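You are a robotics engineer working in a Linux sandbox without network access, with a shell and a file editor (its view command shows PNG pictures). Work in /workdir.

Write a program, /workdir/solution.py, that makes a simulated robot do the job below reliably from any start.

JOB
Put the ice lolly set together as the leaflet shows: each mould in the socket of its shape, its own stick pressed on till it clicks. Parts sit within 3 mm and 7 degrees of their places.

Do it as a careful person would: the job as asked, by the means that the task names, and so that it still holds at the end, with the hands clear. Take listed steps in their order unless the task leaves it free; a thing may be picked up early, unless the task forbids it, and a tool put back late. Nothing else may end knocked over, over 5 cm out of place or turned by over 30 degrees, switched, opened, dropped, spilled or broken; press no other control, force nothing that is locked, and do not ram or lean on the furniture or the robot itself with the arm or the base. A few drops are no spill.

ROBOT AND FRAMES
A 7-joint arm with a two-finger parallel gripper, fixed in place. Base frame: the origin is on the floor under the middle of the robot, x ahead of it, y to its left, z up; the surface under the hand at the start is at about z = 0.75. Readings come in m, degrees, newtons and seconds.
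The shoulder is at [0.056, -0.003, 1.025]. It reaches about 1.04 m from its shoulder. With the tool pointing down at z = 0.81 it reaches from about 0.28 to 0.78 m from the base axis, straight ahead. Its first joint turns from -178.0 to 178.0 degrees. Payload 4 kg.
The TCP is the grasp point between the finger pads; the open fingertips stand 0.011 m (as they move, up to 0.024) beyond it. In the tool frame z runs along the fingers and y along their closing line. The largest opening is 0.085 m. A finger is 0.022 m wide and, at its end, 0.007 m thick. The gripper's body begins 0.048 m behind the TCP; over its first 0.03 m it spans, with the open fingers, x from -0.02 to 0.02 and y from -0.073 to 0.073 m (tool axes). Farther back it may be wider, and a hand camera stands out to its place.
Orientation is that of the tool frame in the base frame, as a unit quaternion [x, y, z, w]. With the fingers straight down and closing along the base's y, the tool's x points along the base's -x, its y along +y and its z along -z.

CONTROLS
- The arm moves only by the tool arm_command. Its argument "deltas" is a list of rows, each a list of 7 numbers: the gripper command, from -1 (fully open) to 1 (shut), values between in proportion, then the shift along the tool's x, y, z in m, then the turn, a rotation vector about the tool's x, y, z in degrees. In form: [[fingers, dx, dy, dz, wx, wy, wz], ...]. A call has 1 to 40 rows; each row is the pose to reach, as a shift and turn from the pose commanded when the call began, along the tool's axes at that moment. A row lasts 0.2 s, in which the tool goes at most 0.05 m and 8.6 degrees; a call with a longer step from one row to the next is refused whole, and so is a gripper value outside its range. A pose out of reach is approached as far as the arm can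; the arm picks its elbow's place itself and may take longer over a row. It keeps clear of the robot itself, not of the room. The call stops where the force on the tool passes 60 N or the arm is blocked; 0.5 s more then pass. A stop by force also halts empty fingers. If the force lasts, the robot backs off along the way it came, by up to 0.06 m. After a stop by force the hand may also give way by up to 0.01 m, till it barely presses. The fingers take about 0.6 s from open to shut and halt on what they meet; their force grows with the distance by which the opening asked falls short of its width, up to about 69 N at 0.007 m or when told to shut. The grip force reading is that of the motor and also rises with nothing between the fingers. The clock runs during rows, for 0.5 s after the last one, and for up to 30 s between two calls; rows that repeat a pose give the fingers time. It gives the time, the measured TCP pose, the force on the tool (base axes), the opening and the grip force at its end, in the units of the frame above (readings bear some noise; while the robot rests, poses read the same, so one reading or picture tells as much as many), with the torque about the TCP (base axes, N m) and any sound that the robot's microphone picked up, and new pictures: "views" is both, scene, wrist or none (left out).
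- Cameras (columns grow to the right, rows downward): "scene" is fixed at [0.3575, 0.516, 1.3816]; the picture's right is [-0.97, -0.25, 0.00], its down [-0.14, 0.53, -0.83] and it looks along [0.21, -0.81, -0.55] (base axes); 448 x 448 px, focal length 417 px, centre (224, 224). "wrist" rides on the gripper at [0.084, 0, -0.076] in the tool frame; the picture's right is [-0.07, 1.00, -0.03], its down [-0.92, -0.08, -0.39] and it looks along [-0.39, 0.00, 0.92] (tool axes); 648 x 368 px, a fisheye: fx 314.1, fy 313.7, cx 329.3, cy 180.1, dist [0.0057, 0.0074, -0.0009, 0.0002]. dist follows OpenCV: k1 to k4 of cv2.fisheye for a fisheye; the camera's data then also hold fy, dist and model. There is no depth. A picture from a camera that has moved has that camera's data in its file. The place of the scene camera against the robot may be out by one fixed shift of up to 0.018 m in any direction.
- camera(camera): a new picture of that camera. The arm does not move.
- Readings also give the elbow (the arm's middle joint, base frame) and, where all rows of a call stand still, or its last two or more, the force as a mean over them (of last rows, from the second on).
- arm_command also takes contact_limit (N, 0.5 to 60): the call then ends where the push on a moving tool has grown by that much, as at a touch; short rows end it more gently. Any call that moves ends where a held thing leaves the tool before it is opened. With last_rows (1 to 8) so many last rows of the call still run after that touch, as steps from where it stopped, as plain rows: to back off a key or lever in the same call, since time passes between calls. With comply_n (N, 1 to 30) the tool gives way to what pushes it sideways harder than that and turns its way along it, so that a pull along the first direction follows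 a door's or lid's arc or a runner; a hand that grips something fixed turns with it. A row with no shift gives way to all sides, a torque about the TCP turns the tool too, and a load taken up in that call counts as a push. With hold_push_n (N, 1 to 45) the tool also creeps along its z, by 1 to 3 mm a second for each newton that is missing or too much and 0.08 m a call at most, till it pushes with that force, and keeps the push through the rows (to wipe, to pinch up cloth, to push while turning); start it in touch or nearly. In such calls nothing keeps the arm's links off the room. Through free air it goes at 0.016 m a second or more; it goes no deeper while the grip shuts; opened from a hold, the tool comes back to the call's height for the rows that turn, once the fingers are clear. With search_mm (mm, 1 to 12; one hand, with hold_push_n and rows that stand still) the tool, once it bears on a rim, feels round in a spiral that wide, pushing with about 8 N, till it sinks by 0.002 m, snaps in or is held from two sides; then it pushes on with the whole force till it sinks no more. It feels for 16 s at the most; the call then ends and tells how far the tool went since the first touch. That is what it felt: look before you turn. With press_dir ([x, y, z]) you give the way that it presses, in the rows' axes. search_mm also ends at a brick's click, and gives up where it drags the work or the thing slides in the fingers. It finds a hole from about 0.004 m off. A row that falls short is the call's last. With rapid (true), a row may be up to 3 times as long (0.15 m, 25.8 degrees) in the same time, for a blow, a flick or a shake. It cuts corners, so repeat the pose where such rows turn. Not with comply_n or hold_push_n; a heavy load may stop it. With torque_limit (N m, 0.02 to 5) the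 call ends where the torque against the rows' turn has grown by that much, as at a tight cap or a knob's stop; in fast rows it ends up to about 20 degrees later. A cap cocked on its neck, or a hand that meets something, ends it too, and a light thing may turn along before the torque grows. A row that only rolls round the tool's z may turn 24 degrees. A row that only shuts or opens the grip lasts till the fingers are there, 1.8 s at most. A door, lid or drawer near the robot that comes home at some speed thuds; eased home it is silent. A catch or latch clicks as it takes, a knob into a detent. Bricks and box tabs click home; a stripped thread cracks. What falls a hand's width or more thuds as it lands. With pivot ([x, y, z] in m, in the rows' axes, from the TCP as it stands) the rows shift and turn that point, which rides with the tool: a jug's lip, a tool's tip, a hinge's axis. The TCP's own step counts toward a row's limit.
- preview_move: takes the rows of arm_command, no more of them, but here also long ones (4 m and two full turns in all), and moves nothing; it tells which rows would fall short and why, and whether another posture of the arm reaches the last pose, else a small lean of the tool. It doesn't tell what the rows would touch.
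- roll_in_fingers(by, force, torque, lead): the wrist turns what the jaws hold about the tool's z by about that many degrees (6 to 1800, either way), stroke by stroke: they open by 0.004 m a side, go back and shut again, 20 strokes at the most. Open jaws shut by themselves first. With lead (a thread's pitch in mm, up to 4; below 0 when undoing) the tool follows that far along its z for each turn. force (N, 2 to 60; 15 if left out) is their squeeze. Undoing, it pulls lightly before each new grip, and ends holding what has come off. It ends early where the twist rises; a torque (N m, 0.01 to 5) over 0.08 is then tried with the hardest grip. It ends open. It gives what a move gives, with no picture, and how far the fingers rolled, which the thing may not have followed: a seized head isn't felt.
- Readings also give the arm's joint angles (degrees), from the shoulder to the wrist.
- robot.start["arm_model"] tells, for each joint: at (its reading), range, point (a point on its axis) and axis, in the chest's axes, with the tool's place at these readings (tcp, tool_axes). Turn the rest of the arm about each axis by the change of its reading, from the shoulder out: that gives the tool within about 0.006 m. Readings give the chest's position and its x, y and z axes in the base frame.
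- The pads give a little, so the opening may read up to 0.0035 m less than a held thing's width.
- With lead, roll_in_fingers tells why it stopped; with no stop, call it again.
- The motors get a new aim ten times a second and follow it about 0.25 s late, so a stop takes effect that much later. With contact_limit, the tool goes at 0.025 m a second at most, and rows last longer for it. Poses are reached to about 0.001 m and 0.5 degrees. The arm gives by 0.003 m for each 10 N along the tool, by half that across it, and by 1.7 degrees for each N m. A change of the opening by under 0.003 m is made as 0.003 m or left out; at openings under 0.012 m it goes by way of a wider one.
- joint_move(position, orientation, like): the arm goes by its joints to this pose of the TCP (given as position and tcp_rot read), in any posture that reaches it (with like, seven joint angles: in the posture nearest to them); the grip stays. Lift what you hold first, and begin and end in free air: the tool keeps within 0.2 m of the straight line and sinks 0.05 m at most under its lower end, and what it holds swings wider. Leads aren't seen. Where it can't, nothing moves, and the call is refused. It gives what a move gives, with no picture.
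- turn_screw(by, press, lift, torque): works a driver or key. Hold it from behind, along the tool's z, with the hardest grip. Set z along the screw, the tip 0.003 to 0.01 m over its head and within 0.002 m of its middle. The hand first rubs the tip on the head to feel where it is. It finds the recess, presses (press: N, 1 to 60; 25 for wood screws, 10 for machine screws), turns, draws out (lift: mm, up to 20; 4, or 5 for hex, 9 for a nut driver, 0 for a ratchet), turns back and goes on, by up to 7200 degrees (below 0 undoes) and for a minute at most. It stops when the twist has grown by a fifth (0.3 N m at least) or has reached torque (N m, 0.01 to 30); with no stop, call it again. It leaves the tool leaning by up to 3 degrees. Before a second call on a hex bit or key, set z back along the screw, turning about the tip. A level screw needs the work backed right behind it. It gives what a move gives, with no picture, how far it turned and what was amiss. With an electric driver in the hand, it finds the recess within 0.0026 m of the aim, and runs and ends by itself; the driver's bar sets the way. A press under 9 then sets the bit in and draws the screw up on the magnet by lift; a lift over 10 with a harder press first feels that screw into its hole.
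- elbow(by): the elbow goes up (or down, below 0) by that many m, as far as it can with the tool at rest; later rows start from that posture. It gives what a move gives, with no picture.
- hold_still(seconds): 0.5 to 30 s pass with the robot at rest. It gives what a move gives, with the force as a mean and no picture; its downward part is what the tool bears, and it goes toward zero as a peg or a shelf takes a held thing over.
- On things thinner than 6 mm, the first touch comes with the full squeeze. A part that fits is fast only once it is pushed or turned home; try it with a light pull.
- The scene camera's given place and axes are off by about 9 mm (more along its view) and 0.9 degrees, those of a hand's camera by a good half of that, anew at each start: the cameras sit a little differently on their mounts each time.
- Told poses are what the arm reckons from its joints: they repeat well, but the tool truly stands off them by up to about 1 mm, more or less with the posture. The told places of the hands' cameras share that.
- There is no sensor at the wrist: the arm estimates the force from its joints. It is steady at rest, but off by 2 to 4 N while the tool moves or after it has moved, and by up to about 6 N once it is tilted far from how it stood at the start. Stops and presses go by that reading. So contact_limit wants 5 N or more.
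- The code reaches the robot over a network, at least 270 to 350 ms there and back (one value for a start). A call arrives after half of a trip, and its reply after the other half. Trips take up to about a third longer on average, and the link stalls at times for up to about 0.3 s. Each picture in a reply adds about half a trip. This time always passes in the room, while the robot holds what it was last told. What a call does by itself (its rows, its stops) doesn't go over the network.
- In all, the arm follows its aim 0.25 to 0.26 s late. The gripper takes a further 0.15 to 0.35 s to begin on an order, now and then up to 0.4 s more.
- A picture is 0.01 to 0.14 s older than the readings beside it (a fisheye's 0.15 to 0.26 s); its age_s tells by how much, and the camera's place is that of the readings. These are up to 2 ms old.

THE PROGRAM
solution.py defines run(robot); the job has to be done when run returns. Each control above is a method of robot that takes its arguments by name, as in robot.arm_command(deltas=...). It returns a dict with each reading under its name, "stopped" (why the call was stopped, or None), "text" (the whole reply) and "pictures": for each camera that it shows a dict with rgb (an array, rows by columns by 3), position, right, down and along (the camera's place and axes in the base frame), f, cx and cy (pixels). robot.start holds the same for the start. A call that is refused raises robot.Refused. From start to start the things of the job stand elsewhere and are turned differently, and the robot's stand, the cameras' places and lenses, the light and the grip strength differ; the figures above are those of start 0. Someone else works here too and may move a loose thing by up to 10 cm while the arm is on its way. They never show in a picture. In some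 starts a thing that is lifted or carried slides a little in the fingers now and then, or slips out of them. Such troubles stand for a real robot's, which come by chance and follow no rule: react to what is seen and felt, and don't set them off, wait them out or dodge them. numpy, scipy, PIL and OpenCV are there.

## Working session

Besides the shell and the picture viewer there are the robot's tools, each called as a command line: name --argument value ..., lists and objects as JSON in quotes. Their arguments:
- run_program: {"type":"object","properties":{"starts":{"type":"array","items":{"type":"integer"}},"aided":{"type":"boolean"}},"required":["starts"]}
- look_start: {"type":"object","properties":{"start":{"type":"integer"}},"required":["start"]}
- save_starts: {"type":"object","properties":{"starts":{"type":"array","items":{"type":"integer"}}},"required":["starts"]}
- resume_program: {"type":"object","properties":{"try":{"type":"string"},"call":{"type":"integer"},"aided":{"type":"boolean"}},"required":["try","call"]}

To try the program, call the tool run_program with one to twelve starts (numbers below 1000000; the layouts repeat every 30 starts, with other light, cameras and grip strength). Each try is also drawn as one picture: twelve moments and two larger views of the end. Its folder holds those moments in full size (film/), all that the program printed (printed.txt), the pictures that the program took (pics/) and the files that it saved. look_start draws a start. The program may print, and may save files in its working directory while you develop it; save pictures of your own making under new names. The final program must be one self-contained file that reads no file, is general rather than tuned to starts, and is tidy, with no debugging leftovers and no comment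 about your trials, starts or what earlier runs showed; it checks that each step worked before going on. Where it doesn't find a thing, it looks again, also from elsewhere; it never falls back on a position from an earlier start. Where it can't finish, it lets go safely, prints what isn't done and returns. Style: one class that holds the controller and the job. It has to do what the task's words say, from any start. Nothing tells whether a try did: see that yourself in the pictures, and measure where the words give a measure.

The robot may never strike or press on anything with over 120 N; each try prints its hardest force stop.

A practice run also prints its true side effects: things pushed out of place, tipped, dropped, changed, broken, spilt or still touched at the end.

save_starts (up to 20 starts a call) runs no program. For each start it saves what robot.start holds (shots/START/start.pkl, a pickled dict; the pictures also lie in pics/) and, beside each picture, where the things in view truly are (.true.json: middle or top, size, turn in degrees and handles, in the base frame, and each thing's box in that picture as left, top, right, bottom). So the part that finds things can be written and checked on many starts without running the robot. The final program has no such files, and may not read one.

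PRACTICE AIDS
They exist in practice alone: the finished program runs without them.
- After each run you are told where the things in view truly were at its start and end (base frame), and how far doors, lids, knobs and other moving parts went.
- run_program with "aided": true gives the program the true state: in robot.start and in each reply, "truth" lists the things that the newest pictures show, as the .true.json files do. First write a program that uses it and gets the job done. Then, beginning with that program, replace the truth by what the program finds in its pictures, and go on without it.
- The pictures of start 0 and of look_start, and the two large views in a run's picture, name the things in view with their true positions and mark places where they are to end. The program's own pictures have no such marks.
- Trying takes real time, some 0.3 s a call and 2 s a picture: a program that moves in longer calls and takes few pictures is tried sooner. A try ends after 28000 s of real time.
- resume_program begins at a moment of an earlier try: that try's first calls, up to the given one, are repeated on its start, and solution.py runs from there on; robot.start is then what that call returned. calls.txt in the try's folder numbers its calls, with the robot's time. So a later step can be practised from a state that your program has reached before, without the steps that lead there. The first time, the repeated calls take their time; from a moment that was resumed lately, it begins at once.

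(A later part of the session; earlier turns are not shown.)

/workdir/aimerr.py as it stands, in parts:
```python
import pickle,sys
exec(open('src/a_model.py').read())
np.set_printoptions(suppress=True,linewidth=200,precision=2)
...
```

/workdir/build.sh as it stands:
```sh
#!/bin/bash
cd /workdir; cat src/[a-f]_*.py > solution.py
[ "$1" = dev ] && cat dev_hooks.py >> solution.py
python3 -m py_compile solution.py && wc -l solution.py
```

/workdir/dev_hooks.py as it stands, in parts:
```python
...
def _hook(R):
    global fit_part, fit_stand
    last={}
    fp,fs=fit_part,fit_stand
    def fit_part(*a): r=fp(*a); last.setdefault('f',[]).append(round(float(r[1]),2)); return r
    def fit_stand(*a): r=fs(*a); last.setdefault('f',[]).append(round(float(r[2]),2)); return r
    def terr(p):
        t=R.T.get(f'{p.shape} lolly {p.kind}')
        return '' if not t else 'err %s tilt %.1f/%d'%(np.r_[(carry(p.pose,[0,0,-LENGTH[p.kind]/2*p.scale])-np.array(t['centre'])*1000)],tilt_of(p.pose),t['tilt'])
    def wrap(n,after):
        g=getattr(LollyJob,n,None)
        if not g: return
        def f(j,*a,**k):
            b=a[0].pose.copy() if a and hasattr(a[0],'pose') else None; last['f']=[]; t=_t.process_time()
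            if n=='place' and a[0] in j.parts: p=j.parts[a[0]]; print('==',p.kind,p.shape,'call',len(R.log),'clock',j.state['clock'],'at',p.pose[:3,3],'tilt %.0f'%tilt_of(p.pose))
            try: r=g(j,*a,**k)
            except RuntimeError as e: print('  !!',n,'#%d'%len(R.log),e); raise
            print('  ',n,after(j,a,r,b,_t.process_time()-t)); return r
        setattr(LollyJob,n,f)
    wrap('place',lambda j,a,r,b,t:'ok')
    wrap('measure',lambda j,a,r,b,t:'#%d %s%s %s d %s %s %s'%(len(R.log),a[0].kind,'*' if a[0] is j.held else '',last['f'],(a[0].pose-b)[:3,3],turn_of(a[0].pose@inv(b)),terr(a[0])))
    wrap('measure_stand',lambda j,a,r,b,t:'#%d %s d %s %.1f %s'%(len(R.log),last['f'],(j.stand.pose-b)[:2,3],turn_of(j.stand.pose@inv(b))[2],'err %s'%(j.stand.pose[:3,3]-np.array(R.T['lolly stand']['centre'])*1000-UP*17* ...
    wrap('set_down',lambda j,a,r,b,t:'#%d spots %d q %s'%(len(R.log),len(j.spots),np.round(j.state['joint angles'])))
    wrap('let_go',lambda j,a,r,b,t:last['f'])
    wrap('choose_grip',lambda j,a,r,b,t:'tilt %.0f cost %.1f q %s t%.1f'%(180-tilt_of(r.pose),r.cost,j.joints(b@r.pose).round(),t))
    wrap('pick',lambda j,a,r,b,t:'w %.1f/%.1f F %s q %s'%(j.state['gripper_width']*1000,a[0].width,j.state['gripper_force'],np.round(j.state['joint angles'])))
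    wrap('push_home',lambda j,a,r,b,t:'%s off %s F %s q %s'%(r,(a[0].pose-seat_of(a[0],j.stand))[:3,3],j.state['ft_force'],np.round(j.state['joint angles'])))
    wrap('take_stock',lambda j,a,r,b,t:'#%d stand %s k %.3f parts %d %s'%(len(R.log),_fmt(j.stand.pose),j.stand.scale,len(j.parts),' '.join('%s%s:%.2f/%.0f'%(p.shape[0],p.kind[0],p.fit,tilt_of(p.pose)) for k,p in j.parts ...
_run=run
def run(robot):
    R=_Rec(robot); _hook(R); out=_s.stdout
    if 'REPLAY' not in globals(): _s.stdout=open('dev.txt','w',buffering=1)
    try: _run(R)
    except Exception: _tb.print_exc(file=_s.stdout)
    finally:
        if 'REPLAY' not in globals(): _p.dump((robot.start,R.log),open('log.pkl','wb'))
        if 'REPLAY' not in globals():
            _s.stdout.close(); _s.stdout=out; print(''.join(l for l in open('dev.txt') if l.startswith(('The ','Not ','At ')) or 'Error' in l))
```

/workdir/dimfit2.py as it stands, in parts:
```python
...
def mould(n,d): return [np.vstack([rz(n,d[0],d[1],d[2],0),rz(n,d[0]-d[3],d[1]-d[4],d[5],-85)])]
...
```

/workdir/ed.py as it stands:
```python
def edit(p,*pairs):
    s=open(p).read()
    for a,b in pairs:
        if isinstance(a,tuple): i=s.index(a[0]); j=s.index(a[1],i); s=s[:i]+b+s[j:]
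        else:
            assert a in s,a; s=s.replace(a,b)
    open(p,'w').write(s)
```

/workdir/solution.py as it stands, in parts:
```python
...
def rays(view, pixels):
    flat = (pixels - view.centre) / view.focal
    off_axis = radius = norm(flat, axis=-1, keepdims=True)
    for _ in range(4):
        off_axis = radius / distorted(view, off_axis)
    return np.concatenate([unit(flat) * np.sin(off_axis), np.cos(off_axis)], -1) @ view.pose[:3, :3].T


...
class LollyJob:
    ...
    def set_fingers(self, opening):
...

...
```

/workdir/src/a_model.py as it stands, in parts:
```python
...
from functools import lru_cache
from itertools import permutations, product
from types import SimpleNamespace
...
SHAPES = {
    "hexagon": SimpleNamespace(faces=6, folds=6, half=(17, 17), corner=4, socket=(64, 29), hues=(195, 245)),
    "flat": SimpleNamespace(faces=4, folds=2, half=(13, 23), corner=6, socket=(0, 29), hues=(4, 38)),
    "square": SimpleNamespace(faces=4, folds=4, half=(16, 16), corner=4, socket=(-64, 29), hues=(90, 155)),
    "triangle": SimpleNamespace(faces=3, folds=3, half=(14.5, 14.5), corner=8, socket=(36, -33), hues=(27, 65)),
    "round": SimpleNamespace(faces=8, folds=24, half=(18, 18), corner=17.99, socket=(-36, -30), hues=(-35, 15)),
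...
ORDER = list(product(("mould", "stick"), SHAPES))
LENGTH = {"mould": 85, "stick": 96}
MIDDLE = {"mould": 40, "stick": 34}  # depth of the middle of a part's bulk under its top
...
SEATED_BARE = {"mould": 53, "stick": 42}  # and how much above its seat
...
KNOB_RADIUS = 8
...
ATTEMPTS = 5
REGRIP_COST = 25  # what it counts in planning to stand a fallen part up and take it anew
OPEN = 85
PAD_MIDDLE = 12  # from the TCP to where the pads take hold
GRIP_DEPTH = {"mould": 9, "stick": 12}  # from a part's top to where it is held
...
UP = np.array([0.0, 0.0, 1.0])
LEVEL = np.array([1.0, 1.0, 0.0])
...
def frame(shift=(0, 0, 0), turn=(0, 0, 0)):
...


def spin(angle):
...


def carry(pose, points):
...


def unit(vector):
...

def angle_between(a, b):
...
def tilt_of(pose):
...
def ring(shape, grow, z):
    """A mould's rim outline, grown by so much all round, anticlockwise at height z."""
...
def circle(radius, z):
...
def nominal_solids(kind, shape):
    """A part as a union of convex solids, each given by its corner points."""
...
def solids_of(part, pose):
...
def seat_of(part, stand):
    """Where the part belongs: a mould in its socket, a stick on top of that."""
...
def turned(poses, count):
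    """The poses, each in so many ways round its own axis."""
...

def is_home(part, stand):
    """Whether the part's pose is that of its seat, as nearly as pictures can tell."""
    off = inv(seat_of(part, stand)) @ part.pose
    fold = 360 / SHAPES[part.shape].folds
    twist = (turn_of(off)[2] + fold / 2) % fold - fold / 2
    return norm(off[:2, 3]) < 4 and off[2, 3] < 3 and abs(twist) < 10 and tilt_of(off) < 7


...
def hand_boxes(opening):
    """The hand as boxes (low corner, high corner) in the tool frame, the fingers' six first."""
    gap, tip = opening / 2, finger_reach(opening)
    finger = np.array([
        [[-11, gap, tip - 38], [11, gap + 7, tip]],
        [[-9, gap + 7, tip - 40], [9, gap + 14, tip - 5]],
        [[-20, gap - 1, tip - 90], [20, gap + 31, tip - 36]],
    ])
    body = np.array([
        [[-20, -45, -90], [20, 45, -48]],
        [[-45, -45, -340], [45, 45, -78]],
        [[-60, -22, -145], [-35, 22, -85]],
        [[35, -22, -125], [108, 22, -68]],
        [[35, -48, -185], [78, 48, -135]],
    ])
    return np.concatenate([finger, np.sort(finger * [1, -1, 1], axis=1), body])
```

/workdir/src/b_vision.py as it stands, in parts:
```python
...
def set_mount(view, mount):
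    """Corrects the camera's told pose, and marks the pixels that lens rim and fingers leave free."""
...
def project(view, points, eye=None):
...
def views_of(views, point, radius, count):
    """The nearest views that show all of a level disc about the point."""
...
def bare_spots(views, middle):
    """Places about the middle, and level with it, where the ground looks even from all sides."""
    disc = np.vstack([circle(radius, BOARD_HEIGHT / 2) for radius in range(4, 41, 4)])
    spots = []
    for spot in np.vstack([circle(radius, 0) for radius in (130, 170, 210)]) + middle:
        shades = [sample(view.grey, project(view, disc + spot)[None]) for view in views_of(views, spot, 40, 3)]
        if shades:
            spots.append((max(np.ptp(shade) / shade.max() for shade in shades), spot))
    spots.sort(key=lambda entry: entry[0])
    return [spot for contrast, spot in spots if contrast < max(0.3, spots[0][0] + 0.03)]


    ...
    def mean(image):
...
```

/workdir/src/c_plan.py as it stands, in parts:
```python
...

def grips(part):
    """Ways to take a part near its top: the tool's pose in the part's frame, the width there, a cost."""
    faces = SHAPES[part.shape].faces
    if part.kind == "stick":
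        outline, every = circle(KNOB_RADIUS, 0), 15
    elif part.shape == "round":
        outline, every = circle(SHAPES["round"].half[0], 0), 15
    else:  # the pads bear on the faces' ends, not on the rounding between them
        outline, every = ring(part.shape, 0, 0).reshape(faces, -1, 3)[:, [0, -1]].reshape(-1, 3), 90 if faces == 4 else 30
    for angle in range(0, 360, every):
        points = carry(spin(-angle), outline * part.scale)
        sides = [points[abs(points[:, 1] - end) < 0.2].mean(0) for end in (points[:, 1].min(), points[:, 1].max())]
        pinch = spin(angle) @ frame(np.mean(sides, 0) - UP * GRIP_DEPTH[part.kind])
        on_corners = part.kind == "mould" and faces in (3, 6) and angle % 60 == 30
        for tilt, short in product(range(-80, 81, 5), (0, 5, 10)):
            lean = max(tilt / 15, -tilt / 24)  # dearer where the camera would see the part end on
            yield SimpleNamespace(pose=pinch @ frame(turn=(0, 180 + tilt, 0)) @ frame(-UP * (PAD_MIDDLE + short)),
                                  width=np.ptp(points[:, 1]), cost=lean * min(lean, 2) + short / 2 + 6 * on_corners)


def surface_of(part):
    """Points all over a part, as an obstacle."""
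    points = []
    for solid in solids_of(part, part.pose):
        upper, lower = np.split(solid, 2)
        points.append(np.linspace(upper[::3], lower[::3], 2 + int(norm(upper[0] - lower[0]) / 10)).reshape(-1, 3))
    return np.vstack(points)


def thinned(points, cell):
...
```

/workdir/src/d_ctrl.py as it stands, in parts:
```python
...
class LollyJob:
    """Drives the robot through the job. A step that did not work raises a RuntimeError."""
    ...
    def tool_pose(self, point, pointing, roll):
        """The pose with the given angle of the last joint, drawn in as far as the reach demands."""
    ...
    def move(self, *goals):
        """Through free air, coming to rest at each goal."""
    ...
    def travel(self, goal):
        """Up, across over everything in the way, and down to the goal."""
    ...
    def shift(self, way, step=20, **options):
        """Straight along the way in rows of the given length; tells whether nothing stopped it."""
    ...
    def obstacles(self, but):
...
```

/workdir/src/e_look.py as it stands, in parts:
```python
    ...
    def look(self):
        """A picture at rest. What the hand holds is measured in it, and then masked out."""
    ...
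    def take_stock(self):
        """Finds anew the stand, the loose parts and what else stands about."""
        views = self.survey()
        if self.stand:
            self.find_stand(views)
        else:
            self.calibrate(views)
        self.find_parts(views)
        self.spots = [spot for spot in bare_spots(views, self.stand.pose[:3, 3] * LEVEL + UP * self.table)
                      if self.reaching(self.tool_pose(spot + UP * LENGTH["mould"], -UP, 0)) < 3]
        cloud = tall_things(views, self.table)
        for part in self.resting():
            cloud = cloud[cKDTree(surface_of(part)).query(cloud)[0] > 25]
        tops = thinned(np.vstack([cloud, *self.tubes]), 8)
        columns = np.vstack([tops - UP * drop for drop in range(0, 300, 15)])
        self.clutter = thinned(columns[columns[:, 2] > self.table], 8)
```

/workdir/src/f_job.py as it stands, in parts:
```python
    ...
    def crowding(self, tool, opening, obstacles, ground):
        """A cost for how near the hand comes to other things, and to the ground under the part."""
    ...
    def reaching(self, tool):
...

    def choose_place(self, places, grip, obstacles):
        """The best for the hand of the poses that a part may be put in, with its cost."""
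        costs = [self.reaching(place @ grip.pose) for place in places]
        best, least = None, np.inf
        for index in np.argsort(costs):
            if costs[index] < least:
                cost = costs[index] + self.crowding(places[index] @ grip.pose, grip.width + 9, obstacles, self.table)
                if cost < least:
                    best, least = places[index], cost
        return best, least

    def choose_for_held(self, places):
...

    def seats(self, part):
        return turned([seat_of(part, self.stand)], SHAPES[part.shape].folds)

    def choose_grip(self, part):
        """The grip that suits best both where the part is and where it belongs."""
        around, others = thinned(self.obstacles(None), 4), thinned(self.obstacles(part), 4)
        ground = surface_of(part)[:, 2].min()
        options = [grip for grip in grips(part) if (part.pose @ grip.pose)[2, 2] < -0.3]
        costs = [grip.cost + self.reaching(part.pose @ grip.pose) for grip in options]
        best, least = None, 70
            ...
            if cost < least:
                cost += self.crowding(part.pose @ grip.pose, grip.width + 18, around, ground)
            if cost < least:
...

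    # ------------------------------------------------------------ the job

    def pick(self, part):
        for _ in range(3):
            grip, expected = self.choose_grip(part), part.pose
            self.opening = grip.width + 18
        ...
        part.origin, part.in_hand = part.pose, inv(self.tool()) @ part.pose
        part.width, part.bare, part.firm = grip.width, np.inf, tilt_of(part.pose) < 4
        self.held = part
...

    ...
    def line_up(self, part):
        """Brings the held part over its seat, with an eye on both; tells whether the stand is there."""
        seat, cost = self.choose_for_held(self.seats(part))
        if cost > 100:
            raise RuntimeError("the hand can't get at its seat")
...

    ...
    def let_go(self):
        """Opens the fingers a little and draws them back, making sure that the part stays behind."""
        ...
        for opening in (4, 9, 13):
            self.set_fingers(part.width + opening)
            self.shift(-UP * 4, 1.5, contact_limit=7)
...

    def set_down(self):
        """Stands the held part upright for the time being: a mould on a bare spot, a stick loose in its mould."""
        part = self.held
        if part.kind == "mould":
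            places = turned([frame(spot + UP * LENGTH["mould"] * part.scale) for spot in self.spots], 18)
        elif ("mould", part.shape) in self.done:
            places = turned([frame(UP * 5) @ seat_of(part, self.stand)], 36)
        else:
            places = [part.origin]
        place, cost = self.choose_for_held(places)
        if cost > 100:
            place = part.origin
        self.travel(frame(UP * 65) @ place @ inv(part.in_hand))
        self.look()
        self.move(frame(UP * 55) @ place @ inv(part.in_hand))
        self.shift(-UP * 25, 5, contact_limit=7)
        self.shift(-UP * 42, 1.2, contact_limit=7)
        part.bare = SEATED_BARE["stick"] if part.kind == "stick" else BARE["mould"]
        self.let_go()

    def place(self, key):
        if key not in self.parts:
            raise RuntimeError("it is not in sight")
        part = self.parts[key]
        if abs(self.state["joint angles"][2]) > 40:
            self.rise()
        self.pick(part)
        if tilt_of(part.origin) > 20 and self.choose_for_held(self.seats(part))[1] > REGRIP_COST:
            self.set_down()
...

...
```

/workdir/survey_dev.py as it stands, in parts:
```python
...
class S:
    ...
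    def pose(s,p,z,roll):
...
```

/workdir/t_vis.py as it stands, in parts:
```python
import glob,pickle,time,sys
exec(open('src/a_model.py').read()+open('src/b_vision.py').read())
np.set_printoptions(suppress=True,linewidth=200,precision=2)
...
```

```bash
cd /workdir && cat > t_lying.py <<'E'
import pickle,numpy as np,glob,sys,copy,time
exec(''.join(open(f).read() for f in sorted(glob.glob('src/[a-f]_*.py'))))
from scipy.spatial import ConvexHull
np.set_printoptions(precision=0,suppress=True)
def load(run,s,c):
    views=pickle.load(open(f'v/case_{run}_{s}.pkl','rb'))[0][1][1][0]
    j=LollyJob.__new__(LollyJob); vars(j).update(pickle.load(open(f'v/case_{run}_{c}.pkl','rb'))[0][1][0])
    for v in views: set_mount(v,j.mount)
    j.spots=[p for p in bare_spots(views,j.stand.pose[:3,3]*LEVEL+UP*j.table) if j.reaching(j.tool_pose(p+UP*85,-UP,0))<3]
    return j,views
J=[load('019_start17',31,42),load('019_start8',33,44)]
if sys.argv[1]=='s':
    ims=[]
    for j,views in J:
        v=views_of(views,j.stand.pose[:3,3],80,1)[0]; im=np.uint8(np.clip(v.rgb[...,::-1],0,255)).copy(); print(len(j.spots))
        for p in j.spots: cv2.polylines(im,[np.int32(project(v,circle(20,5)+p))],True,(0,255,0))
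        ims.append(im)
    cv2.imwrite('v/a.png',np.hstack(ims)); sys.exit()
rng=np.random.default_rng(int(sys.argv[2]) if sys.argv[2:] else 0); res={}
for n in range(int(sys.argv[1])):
    j=copy.deepcopy(J[n//10%2][0]); key=ORDER[n%10]; p=j.parts[key]
    for k in ORDER[:n%10]: j.done.add(k); j.parts[k].pose=seat_of(j.parts[k],j.stand)
    pts=np.vstack(nominal_solids(*key))*p.scale; H=ConvexHull(pts); com=-UP*(45 if p.kind=='mould' else 38)*p.scale
    home=p.pose[:3,3].copy(); obs=cKDTree(j.obstacles(p)[:,:2])
    while 1:
        d=unit(rng.normal(size=3)*[1,1,.3])
        for _ in range(6): e=H.equations[np.argmax((H.equations[:,:3]@d)/-(H.equations@[*com,1]))]; d=e[:3]
        at=(home+(j.stand.pose[:3,3]-home)*rng.uniform(0,1.2)+rng.normal(size=3)*60)*LEVEL
        R=np.eye(4); R[:3,:3]=Rotation.align_vectors([-UP],[d])[0].as_matrix()
        p.pose=frame(at+UP*(j.table-e@[*com,1]+(8 if norm(at-home*LEVEL)<110 else 0)))@spin(rng.uniform(0,360))@R@frame(-com)
        if 20<tilt_of(p.pose)<160 and obs.query(surface_of(p)[:,:2])[0].min()>6: break
    t=time.time(); info=''
    try:
        g=j.choose_grip(p); p.in_hand=inv(g.pose); p.width=g.width
        cr=j.crowding(p.pose@g.pose,g.width+18,thinned(j.obstacles(None),4),surface_of(p)[:,2].min()); j.held=p
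        c=j.choose_for_held(j.seats(p))[1]; out='direct'
        if c>REGRIP_COST:
            c=j.choose_for_held(turned([frame(s+UP*85*p.scale) for s in j.spots],18) if p.kind=='mould' else turned([frame(UP*5)@seat_of(p,j.stand)],36))[1]
            out='regrip' if c<30 else 'NOREST'
        if cr>14: out='TIGHT'
        info='grip %.0f crowd %.0f place %.0f'%(np.degrees(np.arcsin(p.in_hand[0,2])),cr,c)
    except RuntimeError: out='NOGRIP'
    res.setdefault(p.kind,Counter())[out]+=1
    if out.isupper(): print(n,key[1][:3],key[0],out,'r',norm(at).round(),'tilt %.0f'%tilt_of(p.pose),'out %.0f'%angle_between(p.pose[:3,2]*LEVEL,at),'near %.0f'%obs.query(p.pose[:2,3])[0],info)
print(res)
E
python3 t_lying.py s; timeout 500 python3 t_lying.py 100
```

```text
13
11
1 fla mould NOGRIP r 765.0 tilt 87 out 28 near 94 
4 rou mould NOGRIP r 869.0 tilt 87 out 70 near 152 
9 rou stick NOGRIP r 812.0 tilt 112 out 33 near 70 
10 hex mould TIGHT r 515.0 tilt 87 out 9 near 27 grip 65 crowd 34 place 6
12 squ mould NOGRIP r 801.0 tilt 87 out 33 near 55 
13 tri mould NOREST r 598.0 tilt 87 out 41 near 33 grip -80 crowd 2 place 98
15 hex stick TIGHT r 743.0 tilt 70 out 15 near 18 grip 80 crowd 26 place 6
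18 tri stick NOGRIP r 703.0 tilt 116 out 26 near 32 
19 rou stick TIGHT r 747.0 tilt 112 out 113 near 33 grip -80 crowd 32 place 2
20 hex mould TIGHT r 675.0 tilt 87 out 165 near 32 grip 65 crowd 27 place 7
21 fla mould NOGRIP r 767.0 tilt 87 out 168 near 27 
22 squ mould TIGHT r 604.0 tilt 87 out 153 near 59 grip -80 crowd 32 place 111
26 fla stick NOGRIP r 679.0 tilt 120 out 99 near 28 
27 squ stick NOGRIP r 679.0 tilt 110 out 108 near 43 
28 tri stick TIGHT r 560.0 tilt 90 out 34 near 18 grip 75 crowd 33 place 5
29 rou stick NOGRIP r 729.0 tilt 112 out 167 near 37 
30 hex mould NOGRIP r 645.0 tilt 87 out 123 near 21 
32 squ mould NOGRIP r 735.0 tilt 87 out 41 near 38 
35 hex stick NOGRIP r 674.0 tilt 90 out 113 near 24 
36 fla stick TIGHT r 722.0 tilt 90 out 159 near 49 grip -70 crowd 20 place 0
37 squ stick NOGRIP r 698.0 tilt 90 out 39 near 35 
38 tri stick TIGHT r 772.0 tilt 90 out 45 near 61 grip 75 crowd 47 place 5
39 rou stick NOGRIP r 659.0 tilt 112 out 14 near 14 
40 hex mould NOGRIP r 736.0 tilt 87 out 87 near 23 
41 fla mould NOGRIP r 835.0 tilt 87 out 77 near 63 
42 squ mould NOREST r 511.0 tilt 87 out 172 near 145 grip -80 crowd 0 place 111
46 fla stick NOGRIP r 632.0 tilt 90 out 117 near 19 
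50 hex mould NOGRIP r 579.0 tilt 87 out 12 near 46 
51 fla mould TIGHT r 574.0 tilt 87 out 72 near 62 grip -30 crowd 23 place 1
52 squ mould NOGRIP r 742.0 tilt 87 out 178 near 18 
56 fla stick NOGRIP r 639.0 tilt 105 out 83 near 25 
58 tri stick NOGRIP r 688.0 tilt 107 out 130 near 18 
59 rou stick TIGHT r 717.0 tilt 90 out 143 near 25 grip -80 crowd 51 place 2
60 hex mould NOREST r 748.0 tilt 87 out 111 near 35 grip -80 crowd 10 place 105
61 fla mould NOGRIP r 759.0 tilt 87 out 157 near 17 
62 squ mould TIGHT r 551.0 tilt 87 out 67 near 37 grip -80 crowd 19 place 111
63 tri mould NOREST r 694.0 tilt 87 out 167 near 138 grip -75 crowd 0 place 77
64 rou mould NOGRIP r 722.0 tilt 87 out 10 near 121 
68 tri stick NOGRIP r 677.0 tilt 90 out 90 near 22 
69 rou stick TIGHT r 759.0 tilt 90 out 110 near 20 grip -50 crowd 41 place 0
72 squ mould NOGRIP r 737.0 tilt 87 out 14 near 52 
73 tri mould NOREST r 647.0 tilt 87 out 135 near 59 grip -80 crowd 13 place 98
75 hex stick NOGRIP r 818.0 tilt 70 out 81 near 32 
81 fla mould NOGRIP r 809.0 tilt 87 out 88 near 78 
83 tri mould NOGRIP r 687.0 tilt 87 out 25 near 72 
84 rou mould NOREST r 826.0 tilt 87 out 71 near 195 grip -80 crowd 0 place 105
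85 hex stick TIGHT r 761.0 tilt 90 out 49 near 64 grip 70 crowd 17 place 9
86 fla stick NOGRIP r 773.0 tilt 120 out 102 near 37 
87 squ stick TIGHT r 700.0 tilt 90 out 178 near 13 grip -75 crowd 42 place 7
88 tri stick TIGHT r 592.0 tilt 90 out 117 near 21 grip -80 crowd 16 place 5
90 hex mould TIGHT r 628.0 tilt 87 out 171 near 29 grip -80 crowd 15 place 92
91 fla mould NOGRIP r 604.0 tilt 87 out 15 near 31 
92 squ mould NOGRIP r 800.0 tilt 87 out 60 near 47 
93 tri mould NOREST r 623.0 tilt 87 out 176 near 105 grip -80 crowd 2 place 98
95 hex stick NOGRIP r 802.0 tilt 111 out 128 near 41 
98 tri stick TIGHT r 741.0 tilt 90 out 113 near 49 grip -80 crowd 22 place 8
{'mould': Counter({'direct': 17, 'NOGRIP': 17, 'NOREST': 7, 'TIGHT': 6, 'regrip': 3}), 'stick': Counter({'direct': 20, 'NOGRIP': 15, 'TIGHT': 11, 'regrip': 4})}
```

View /workdir/v/a.png

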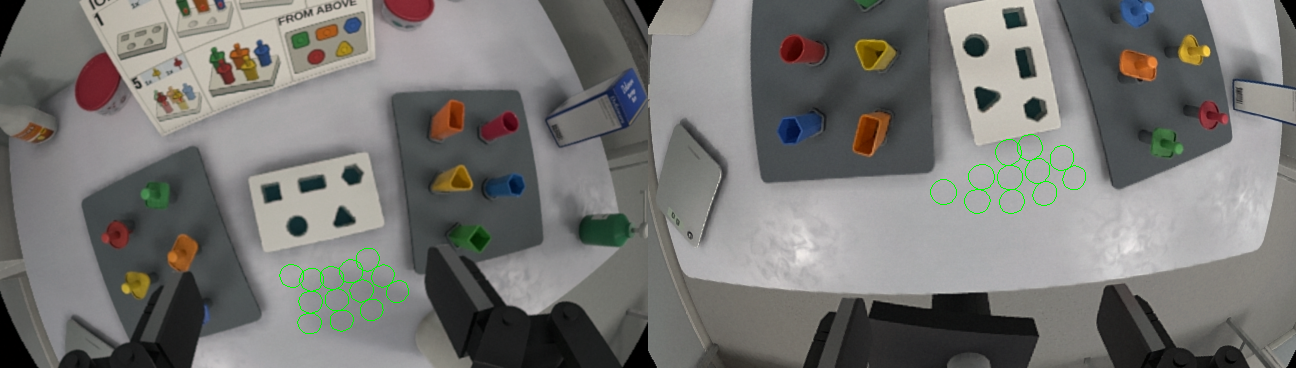

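```bash
cd /workdir && python3 - <<'E'
from ed import edit
edit('src/a_model.py',
("REGRIP_COST = 25  # what it counts in planning to stand a fallen part up and take it anew","REGRIP_COST = 15  # what it counts in planning to set a fallen part down and take it anew"),
("        [[-20, -45, -90], [20, 45, -48]],\n","        [[-20, -45, -90], [20, 45, -48]],\n        [[-10, -60, -80], [10, 60, -55]],\n"),
("def is_home(",'''def has_fallen(part):
    return tilt_of(part.pose) > 20


def is_home('''))
edit('src/c_plan.py',
(("def grips(part):","def surface_of("),'''def grips(part):
    """Ways to take a part: the tool's pose in the part's frame, the width there and a cost.

    A standing part is taken by its top; a fallen one also in ways that only serve to move it.
    """
    form, top = SHAPES[part.shape], GRIP_DEPTH[part.kind]
    smooth = part.kind == "stick" or part.shape == "round"
    depths = (top, 35, 70) if has_fallen(part) and part.kind == "mould" else (top,)
    tilts = range(-150, 151, 10) if has_fallen(part) else range(-50, 51, 5)
    for depth, angle in product(depths, range(0, 360, 15 if smooth else 90 if form.faces == 4 else 30)):
        outline = circle(KNOB_RADIUS, 0) if part.kind == "stick" else ring(part.shape, (top - depth) / 21, 0)
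        if not smooth:  # the pads bear on the faces' ends, not on the rounding between them
            outline = outline.reshape(form.faces, -1, 3)[:, [0, -1]].reshape(-1, 3)
        points = carry(spin(-angle), outline * part.scale)
        sides = [points[abs(points[:, 1] - end) < 0.2].mean(0) for end in (points[:, 1].min(), points[:, 1].max())]
        pinch = spin(angle) @ frame(np.mean(sides, 0) * (not smooth) - UP * depth)
        on_corners = not smooth and form.faces != 4 and angle % 60 == 30
        for tilt, short in product(tilts, (0, 5, 10)):
            lean = max(tilt / 15, -tilt / 24)  # dearer where the camera would see the part end on
            yield SimpleNamespace(pose=pinch @ frame(turn=(0, 180 + tilt, 0)) @ frame(-UP * (PAD_MIDDLE + short)),
                                  width=np.ptp(points[:, 1]), by_top=depth == top and -60 <= tilt <= 70,
                                  cost=min(lean ** 2, 2 * lean, 8) + short / 2 + 6 * on_corners)


'''))
edit('src/e_look.py',
(("        self.spots = [spot","        cloud = tall_things"),""),
("""columns[:, 2] > self.table], 8)
""","""columns[:, 2] > self.table], 8)
        things = cKDTree(self.obstacles(self.held)[:, :2])
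        self.spots = [spot for spot in bare_spots(views, self.stand.pose[:3, 3] * LEVEL + UP * self.table)
                      if things.query(spot[:2])[0] > 55 and 330 < norm((spot - self.shoulder) * LEVEL) < 650]
"""))
edit('src/b_vision.py',("for radius in (130, 170, 210)","for radius in (130, 170, 210, 250)"))
edit('src/f_job.py',
(("    def choose_place(","    def seats("),'''    def effort(self, tool, opening, obstacles):
        cost = self.reaching(tool)
        return cost + self.crowding(tool, opening, obstacles, self.table) if cost < np.inf else cost

    def choose_place(self, places):
        """The best for the hand of the poses that the held part may be put in, with its cost."""
        part = self.held
        obstacles = thinned(self.obstacles(part), 4)
        options = [(place, self.effort(place @ inv(part.in_hand), part.grip.width + 9, obstacles)) for place in places]
        return min(options, key=lambda option: option[1], default=(None, np.inf))

'''),
(("    def choose_grip(","    # ------------------------------------------------------------ the job"),'''    def standing_places(self, part):
        """Where a part can wait upright: a mould on a bare spot, a stick loose in its mould."""
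        if part.kind == "mould":
            return turned([frame(spot + UP * LENGTH["mould"] * part.scale) for spot in self.spots], 18)
        return turned([frame(UP * 5) @ seat_of(part, self.stand)], 36) if ("mould", part.shape) in self.done else []

    def lying_places(self, part):
        """Poses on bare spots in which a lying part is easy to take by its top."""
        lying = frame(turn=(87 if part.kind == "mould" else 72, 0, 0)) @ frame(UP * MIDDLE[part.kind])
        lying[2, 3] -= np.vstack(solids_of(part, lying))[:, 2].min()
        by_top = spin(-90) @ frame(-UP * 10, (0, 135, 0)) @ frame(-UP * 25)
        obstacles = thinned(self.obstacles(part), 4)
        places = sorted((place @ lying for place in turned(map(frame, self.spots), 12)),
                        key=lambda place: self.effort(place @ by_top, OPEN, obstacles))
        return turned(places[:max(len(places) // 6, 4)], SHAPES[part.shape].faces)

    def choose_grip(self, part):
        """The grip that suits best both where the part is and where it has to go."""
        around, others = thinned(self.obstacles(None), 4), thinned(self.obstacles(part), 4)
        ground = surface_of(part)[:, 2].min()
        options = [grip for grip in grips(part) if (part.pose @ grip.pose)[2, 2] < -0.3]
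        costs = [grip.cost + self.reaching(part.pose @ grip.pose) + 2 * REGRIP_COST * (not grip.by_top)
                 for grip in options]
        best, least = None, 110
        for index in np.argsort(costs):
            grip, cost = options[index], costs[index]
            for back in (0, 60):
                if cost < least:
                    cost += self.crowding(part.pose @ grip.pose @ frame(-UP * back), grip.width + 15, around, ground)
            if cost < least and grip.by_top:
                seating = min(self.effort(seat @ grip.pose, grip.width + 9, others) for seat in self.seats(part))
                cost += min(seating, REGRIP_COST) if has_fallen(part) else seating
            if cost < least:
                best, least = grip, cost
        if not best:
            raise RuntimeError("the hand can't get at it")
        return best

'''),
("grip.width + 18","grip.width + 15"),
("part.width, part.bare, part.firm = grip.width,","part.grip, part.bare, part.firm = grip,"),
("self.choose_for_held(self.seats(part))\n","self.choose_place(self.seats(part))\n"),
("part.width + opening","part.grip.width + opening"),
(("    def set_down(","    def place("),'''    def set_down(self):
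        """Sets the held part down for the time being, upright if the grip allows it."""
        part = self.held
        place, cost = self.choose_place(self.standing_places(part) if part.grip.by_top else [])
        upright = cost < 40
        if not upright:
            place, cost = self.choose_place(self.lying_places(part))
        if cost > 80:
            place = part.origin
        self.travel(frame(UP * 65) @ place @ inv(part.in_hand))
        self.look()
        self.move(frame(UP * 55) @ place @ inv(part.in_hand))
        if self.shift(-UP * 25, 5, contact_limit=7):
            self.shift(-UP * (40 if upright else 27), 1.2, contact_limit=7)
        part.bare = SEATED_BARE[part.kind] if upright else np.inf
        self.let_go()

    def take(self, part):
        """Picks the part up in a grip that serves to seat it; a fallen one may be set down in between."""
        for _ in range(3):
            fallen = has_fallen(part)
            self.pick(part)
            if not fallen or part.grip.by_top and self.choose_place(self.seats(part))[1] < REGRIP_COST:
                return
            self.set_down()
        raise RuntimeError("it has not been got by its top")

'''),
(("        self.pick(part)\n        if tilt_of(part.origin)","        for _ in range(3):\n            if not self.line_up"),"        self.take(part)\n"))
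edit('dev_hooks.py',("a[0].width,","a[0].grip.width,"))
edit('t_lying.py',
("if j.reaching(j.tool_pose(p+UP*85,-UP,0))<3]","if cKDTree(j.obstacles(None)[:,:2]).query(p[:2])[0]>55 and 330<norm((p-j.shoulder)*LEVEL)<650]"),
(("    try:\n","    res.setdefault"),'''    out=''; T0=p.pose
    try:
      for _ in range(3):
        g=p.grip=j.choose_grip(p); p.in_hand=inv(g.pose); fallen=has_fallen(p)
        cr=j.crowding(p.pose@g.pose,g.width+15,thinned(j.obstacles(None),4),surface_of(p)[:,2].min()); j.held=p
        info+=' g%.0f c%.0f'%(np.degrees(np.arctan2(p.in_hand[0,2],-p.in_hand[2,2])),cr)
        if cr>25: out+='T'
        if not fallen or g.by_top and j.choose_place(j.seats(p))[1]<REGRIP_COST: out+='d'; break
        pl,c=j.choose_place(j.standing_places(p) if g.by_top else [])
        if c<40: out+='s'
        else: pl,c=j.choose_place(j.lying_places(p)); out+='l' if c<80 else 'X'
        info+=' p%.0f'%c; j.held=None
        if c<80: p.pose=pl
      else: out+='L'
    except RuntimeError: out+='N'
    p.pose=T0; info+=' t%.0f'%(time.time()-t)
'''),("if out.isupper():","if not out.islower():"))
E
./build.sh dev; timeout 550 python3 t_lying.py 80
```

```text
1320 solution.py
9 rou stick Tld r 812.0 tilt 112 out 33 near 70  g130 c25 p14 g-30 c0 t2
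12 squ mould llsL r 801.0 tilt 87 out 33 near 55  g110 c1 p4 g-100 c0 p0 g70 c0 p11 t1
26 fla stick XXXL r 679.0 tilt 120 out 99 near 28  g-120 c17 p80 g-120 c17 p80 g-120 c17 p80 t4
27 squ stick Tld r 679.0 tilt 110 out 108 near 43  g-100 c44 p0 g-30 c0 t1
28 tri stick Td r 560.0 tilt 90 out 34 near 18  g70 c31 t1
29 rou stick Tld r 729.0 tilt 112 out 167 near 37  g-110 c25 p4 g-30 c0 t2
32 squ mould llsL r 735.0 tilt 87 out 41 near 38  g100 c21 p1 g-110 c1 p2 g70 c0 p11 t1
35 hex stick Tld r 674.0 tilt 90 out 113 near 24  g120 c30 p9 g-50 c0 t2
41 fla mould N r 835.0 tilt 87 out 77 near 63  t0
69 rou stick Td r 759.0 tilt 90 out 110 near 20  g-50 c41 t1
79 rou stick Td r 618.0 tilt 112 out 122 near 149  g-60 c29 t1
{'mould': Counter({'d': 15, 'lsd': 11, 'ld': 9, 'llsL': 2, 'sd': 2, 'N': 1}), 'stick': Counter({'ld': 17, 'd': 14, 'Tld': 4, 'Td': 3, 'XXXL': 1, 'sd': 1})}
```

```bash
cd /workdir && python3 - <<'E'
from ed import edit
edit('src/f_job.py',
(("    def choose_place(","    def seats("),'''    def choose_place(self, places, later_costs=repeat(0)):
        """The best for the hand of the poses that the held part may be put in, with its cost."""
        part = self.held
        obstacles = thinned(self.obstacles(part), 4)
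        options = [(place, later + self.effort(place @ inv(part.in_hand), part.grip.width + 9, obstacles))
                   for place, later in zip(places, later_costs)]
        return min(options, key=lambda option: option[1], default=(None, np.inf))

'''),
("Poses on bare spots in which a lying part is easy to take by its top.","Where a part can wait lying, and what it costs to take it by its top from there."),
(("        places = sorted((place @ lying","    def choose_grip("),'''        places = [place @ lying for place in turned(map(frame, self.spots), 12)]
        costs = [min(self.effort(place @ by_top, 55, obstacles), 40) for place in places]
        return turned(places, SHAPES[part.shape].faces), np.repeat(costs, SHAPES[part.shape].faces)

'''),
("self.choose_place(self.lying_places(part))","self.choose_place(*self.lying_places(part))"),
("if cost > 80:","if cost > 100:"),
("best, least = None, 110","best, least = None, 170"),
("cost += self.crowding(part.pose @ grip.pose @ frame(-UP * back), grip.width + 15, around, ground)",
 "tool = part.pose @ grip.pose @ frame(-UP * back)\n                    cost += 2 * self.crowding(tool, grip.width + 15, around, ground)"),
("        for _ in range(3):\n            fallen","        for _ in range(4):\n            fallen"))
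edit('src/a_model.py',("import permutations, product","import permutations, product, repeat"))
edit('t_lying.py',("j.choose_place(j.lying_places(p))","j.choose_place(*j.lying_places(p))"),("c<80","c<100"),("range(3):","range(4):"))
edit('dev_hooks.py',("_run=run\n",'''def _drops(R):
    rng=np.random.default_rng(int(R.start['pictures']['wrist']['rgb'].sum()))
    keys={ORDER[i] for i in (*rng.choice(5,DROPS[0],False),*(5+rng.choice(5,DROPS[1],False)))}; g=LollyJob.line_up
    def f(j,p):
        if (p.kind,p.shape) in keys:
            keys.remove((p.kind,p.shape)); up=frame(UP*(j.table+235-p.pose[2,3]))@j.aim; u=rng.uniform(0,1.15)
            way=(seat_of(p,j.stand)-p.pose)[:3,3]*LEVEL; print('DROP at %.2f'%u)
            j.move(up,frame(way*min(u,1)-unit(way)*15*(u<1))@up); j.opening=p.grip.width+8; j.shift(unit(way)*(40 if u<1 else .1),7); j.set_fingers(j.opening)
        return g(j,p)
    LollyJob.line_up=f
_run=run
'''),("_hook(R); out","_hook(R); _drops(R); out"))
edit('build.sh',('python3 -m','[ "$1" = dev ] && echo "DROPS=(${2:-0},${3:-0})" >> solution.py\npython3 -m'))
E
./build.sh dev 2 2; timeout 550 python3 t_lying.py 60 | tail -7
```

```text
1333 solution.py
9 rou stick Tld r 812.0 tilt 112 out 33 near 70  g130 c25 p18 g-30 c0 t2
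27 squ stick Tld r 679.0 tilt 110 out 108 near 43  g-110 c45 p19 g-50 c0 t2
29 rou stick Tld r 729.0 tilt 112 out 167 near 37  g-110 c25 p6 g-30 c0 t3
35 hex stick Tld r 674.0 tilt 90 out 113 near 24  g120 c30 p9 g50 c0 t2
41 fla mould N r 835.0 tilt 87 out 77 near 63  t0
{'mould': Counter({'d': 12, 'lsd': 8, 'ld': 8, 'sd': 1, 'N': 1}), 'stick': Counter({'ld': 18, 'd': 6, 'Tld': 4, 'sd': 2})}
```

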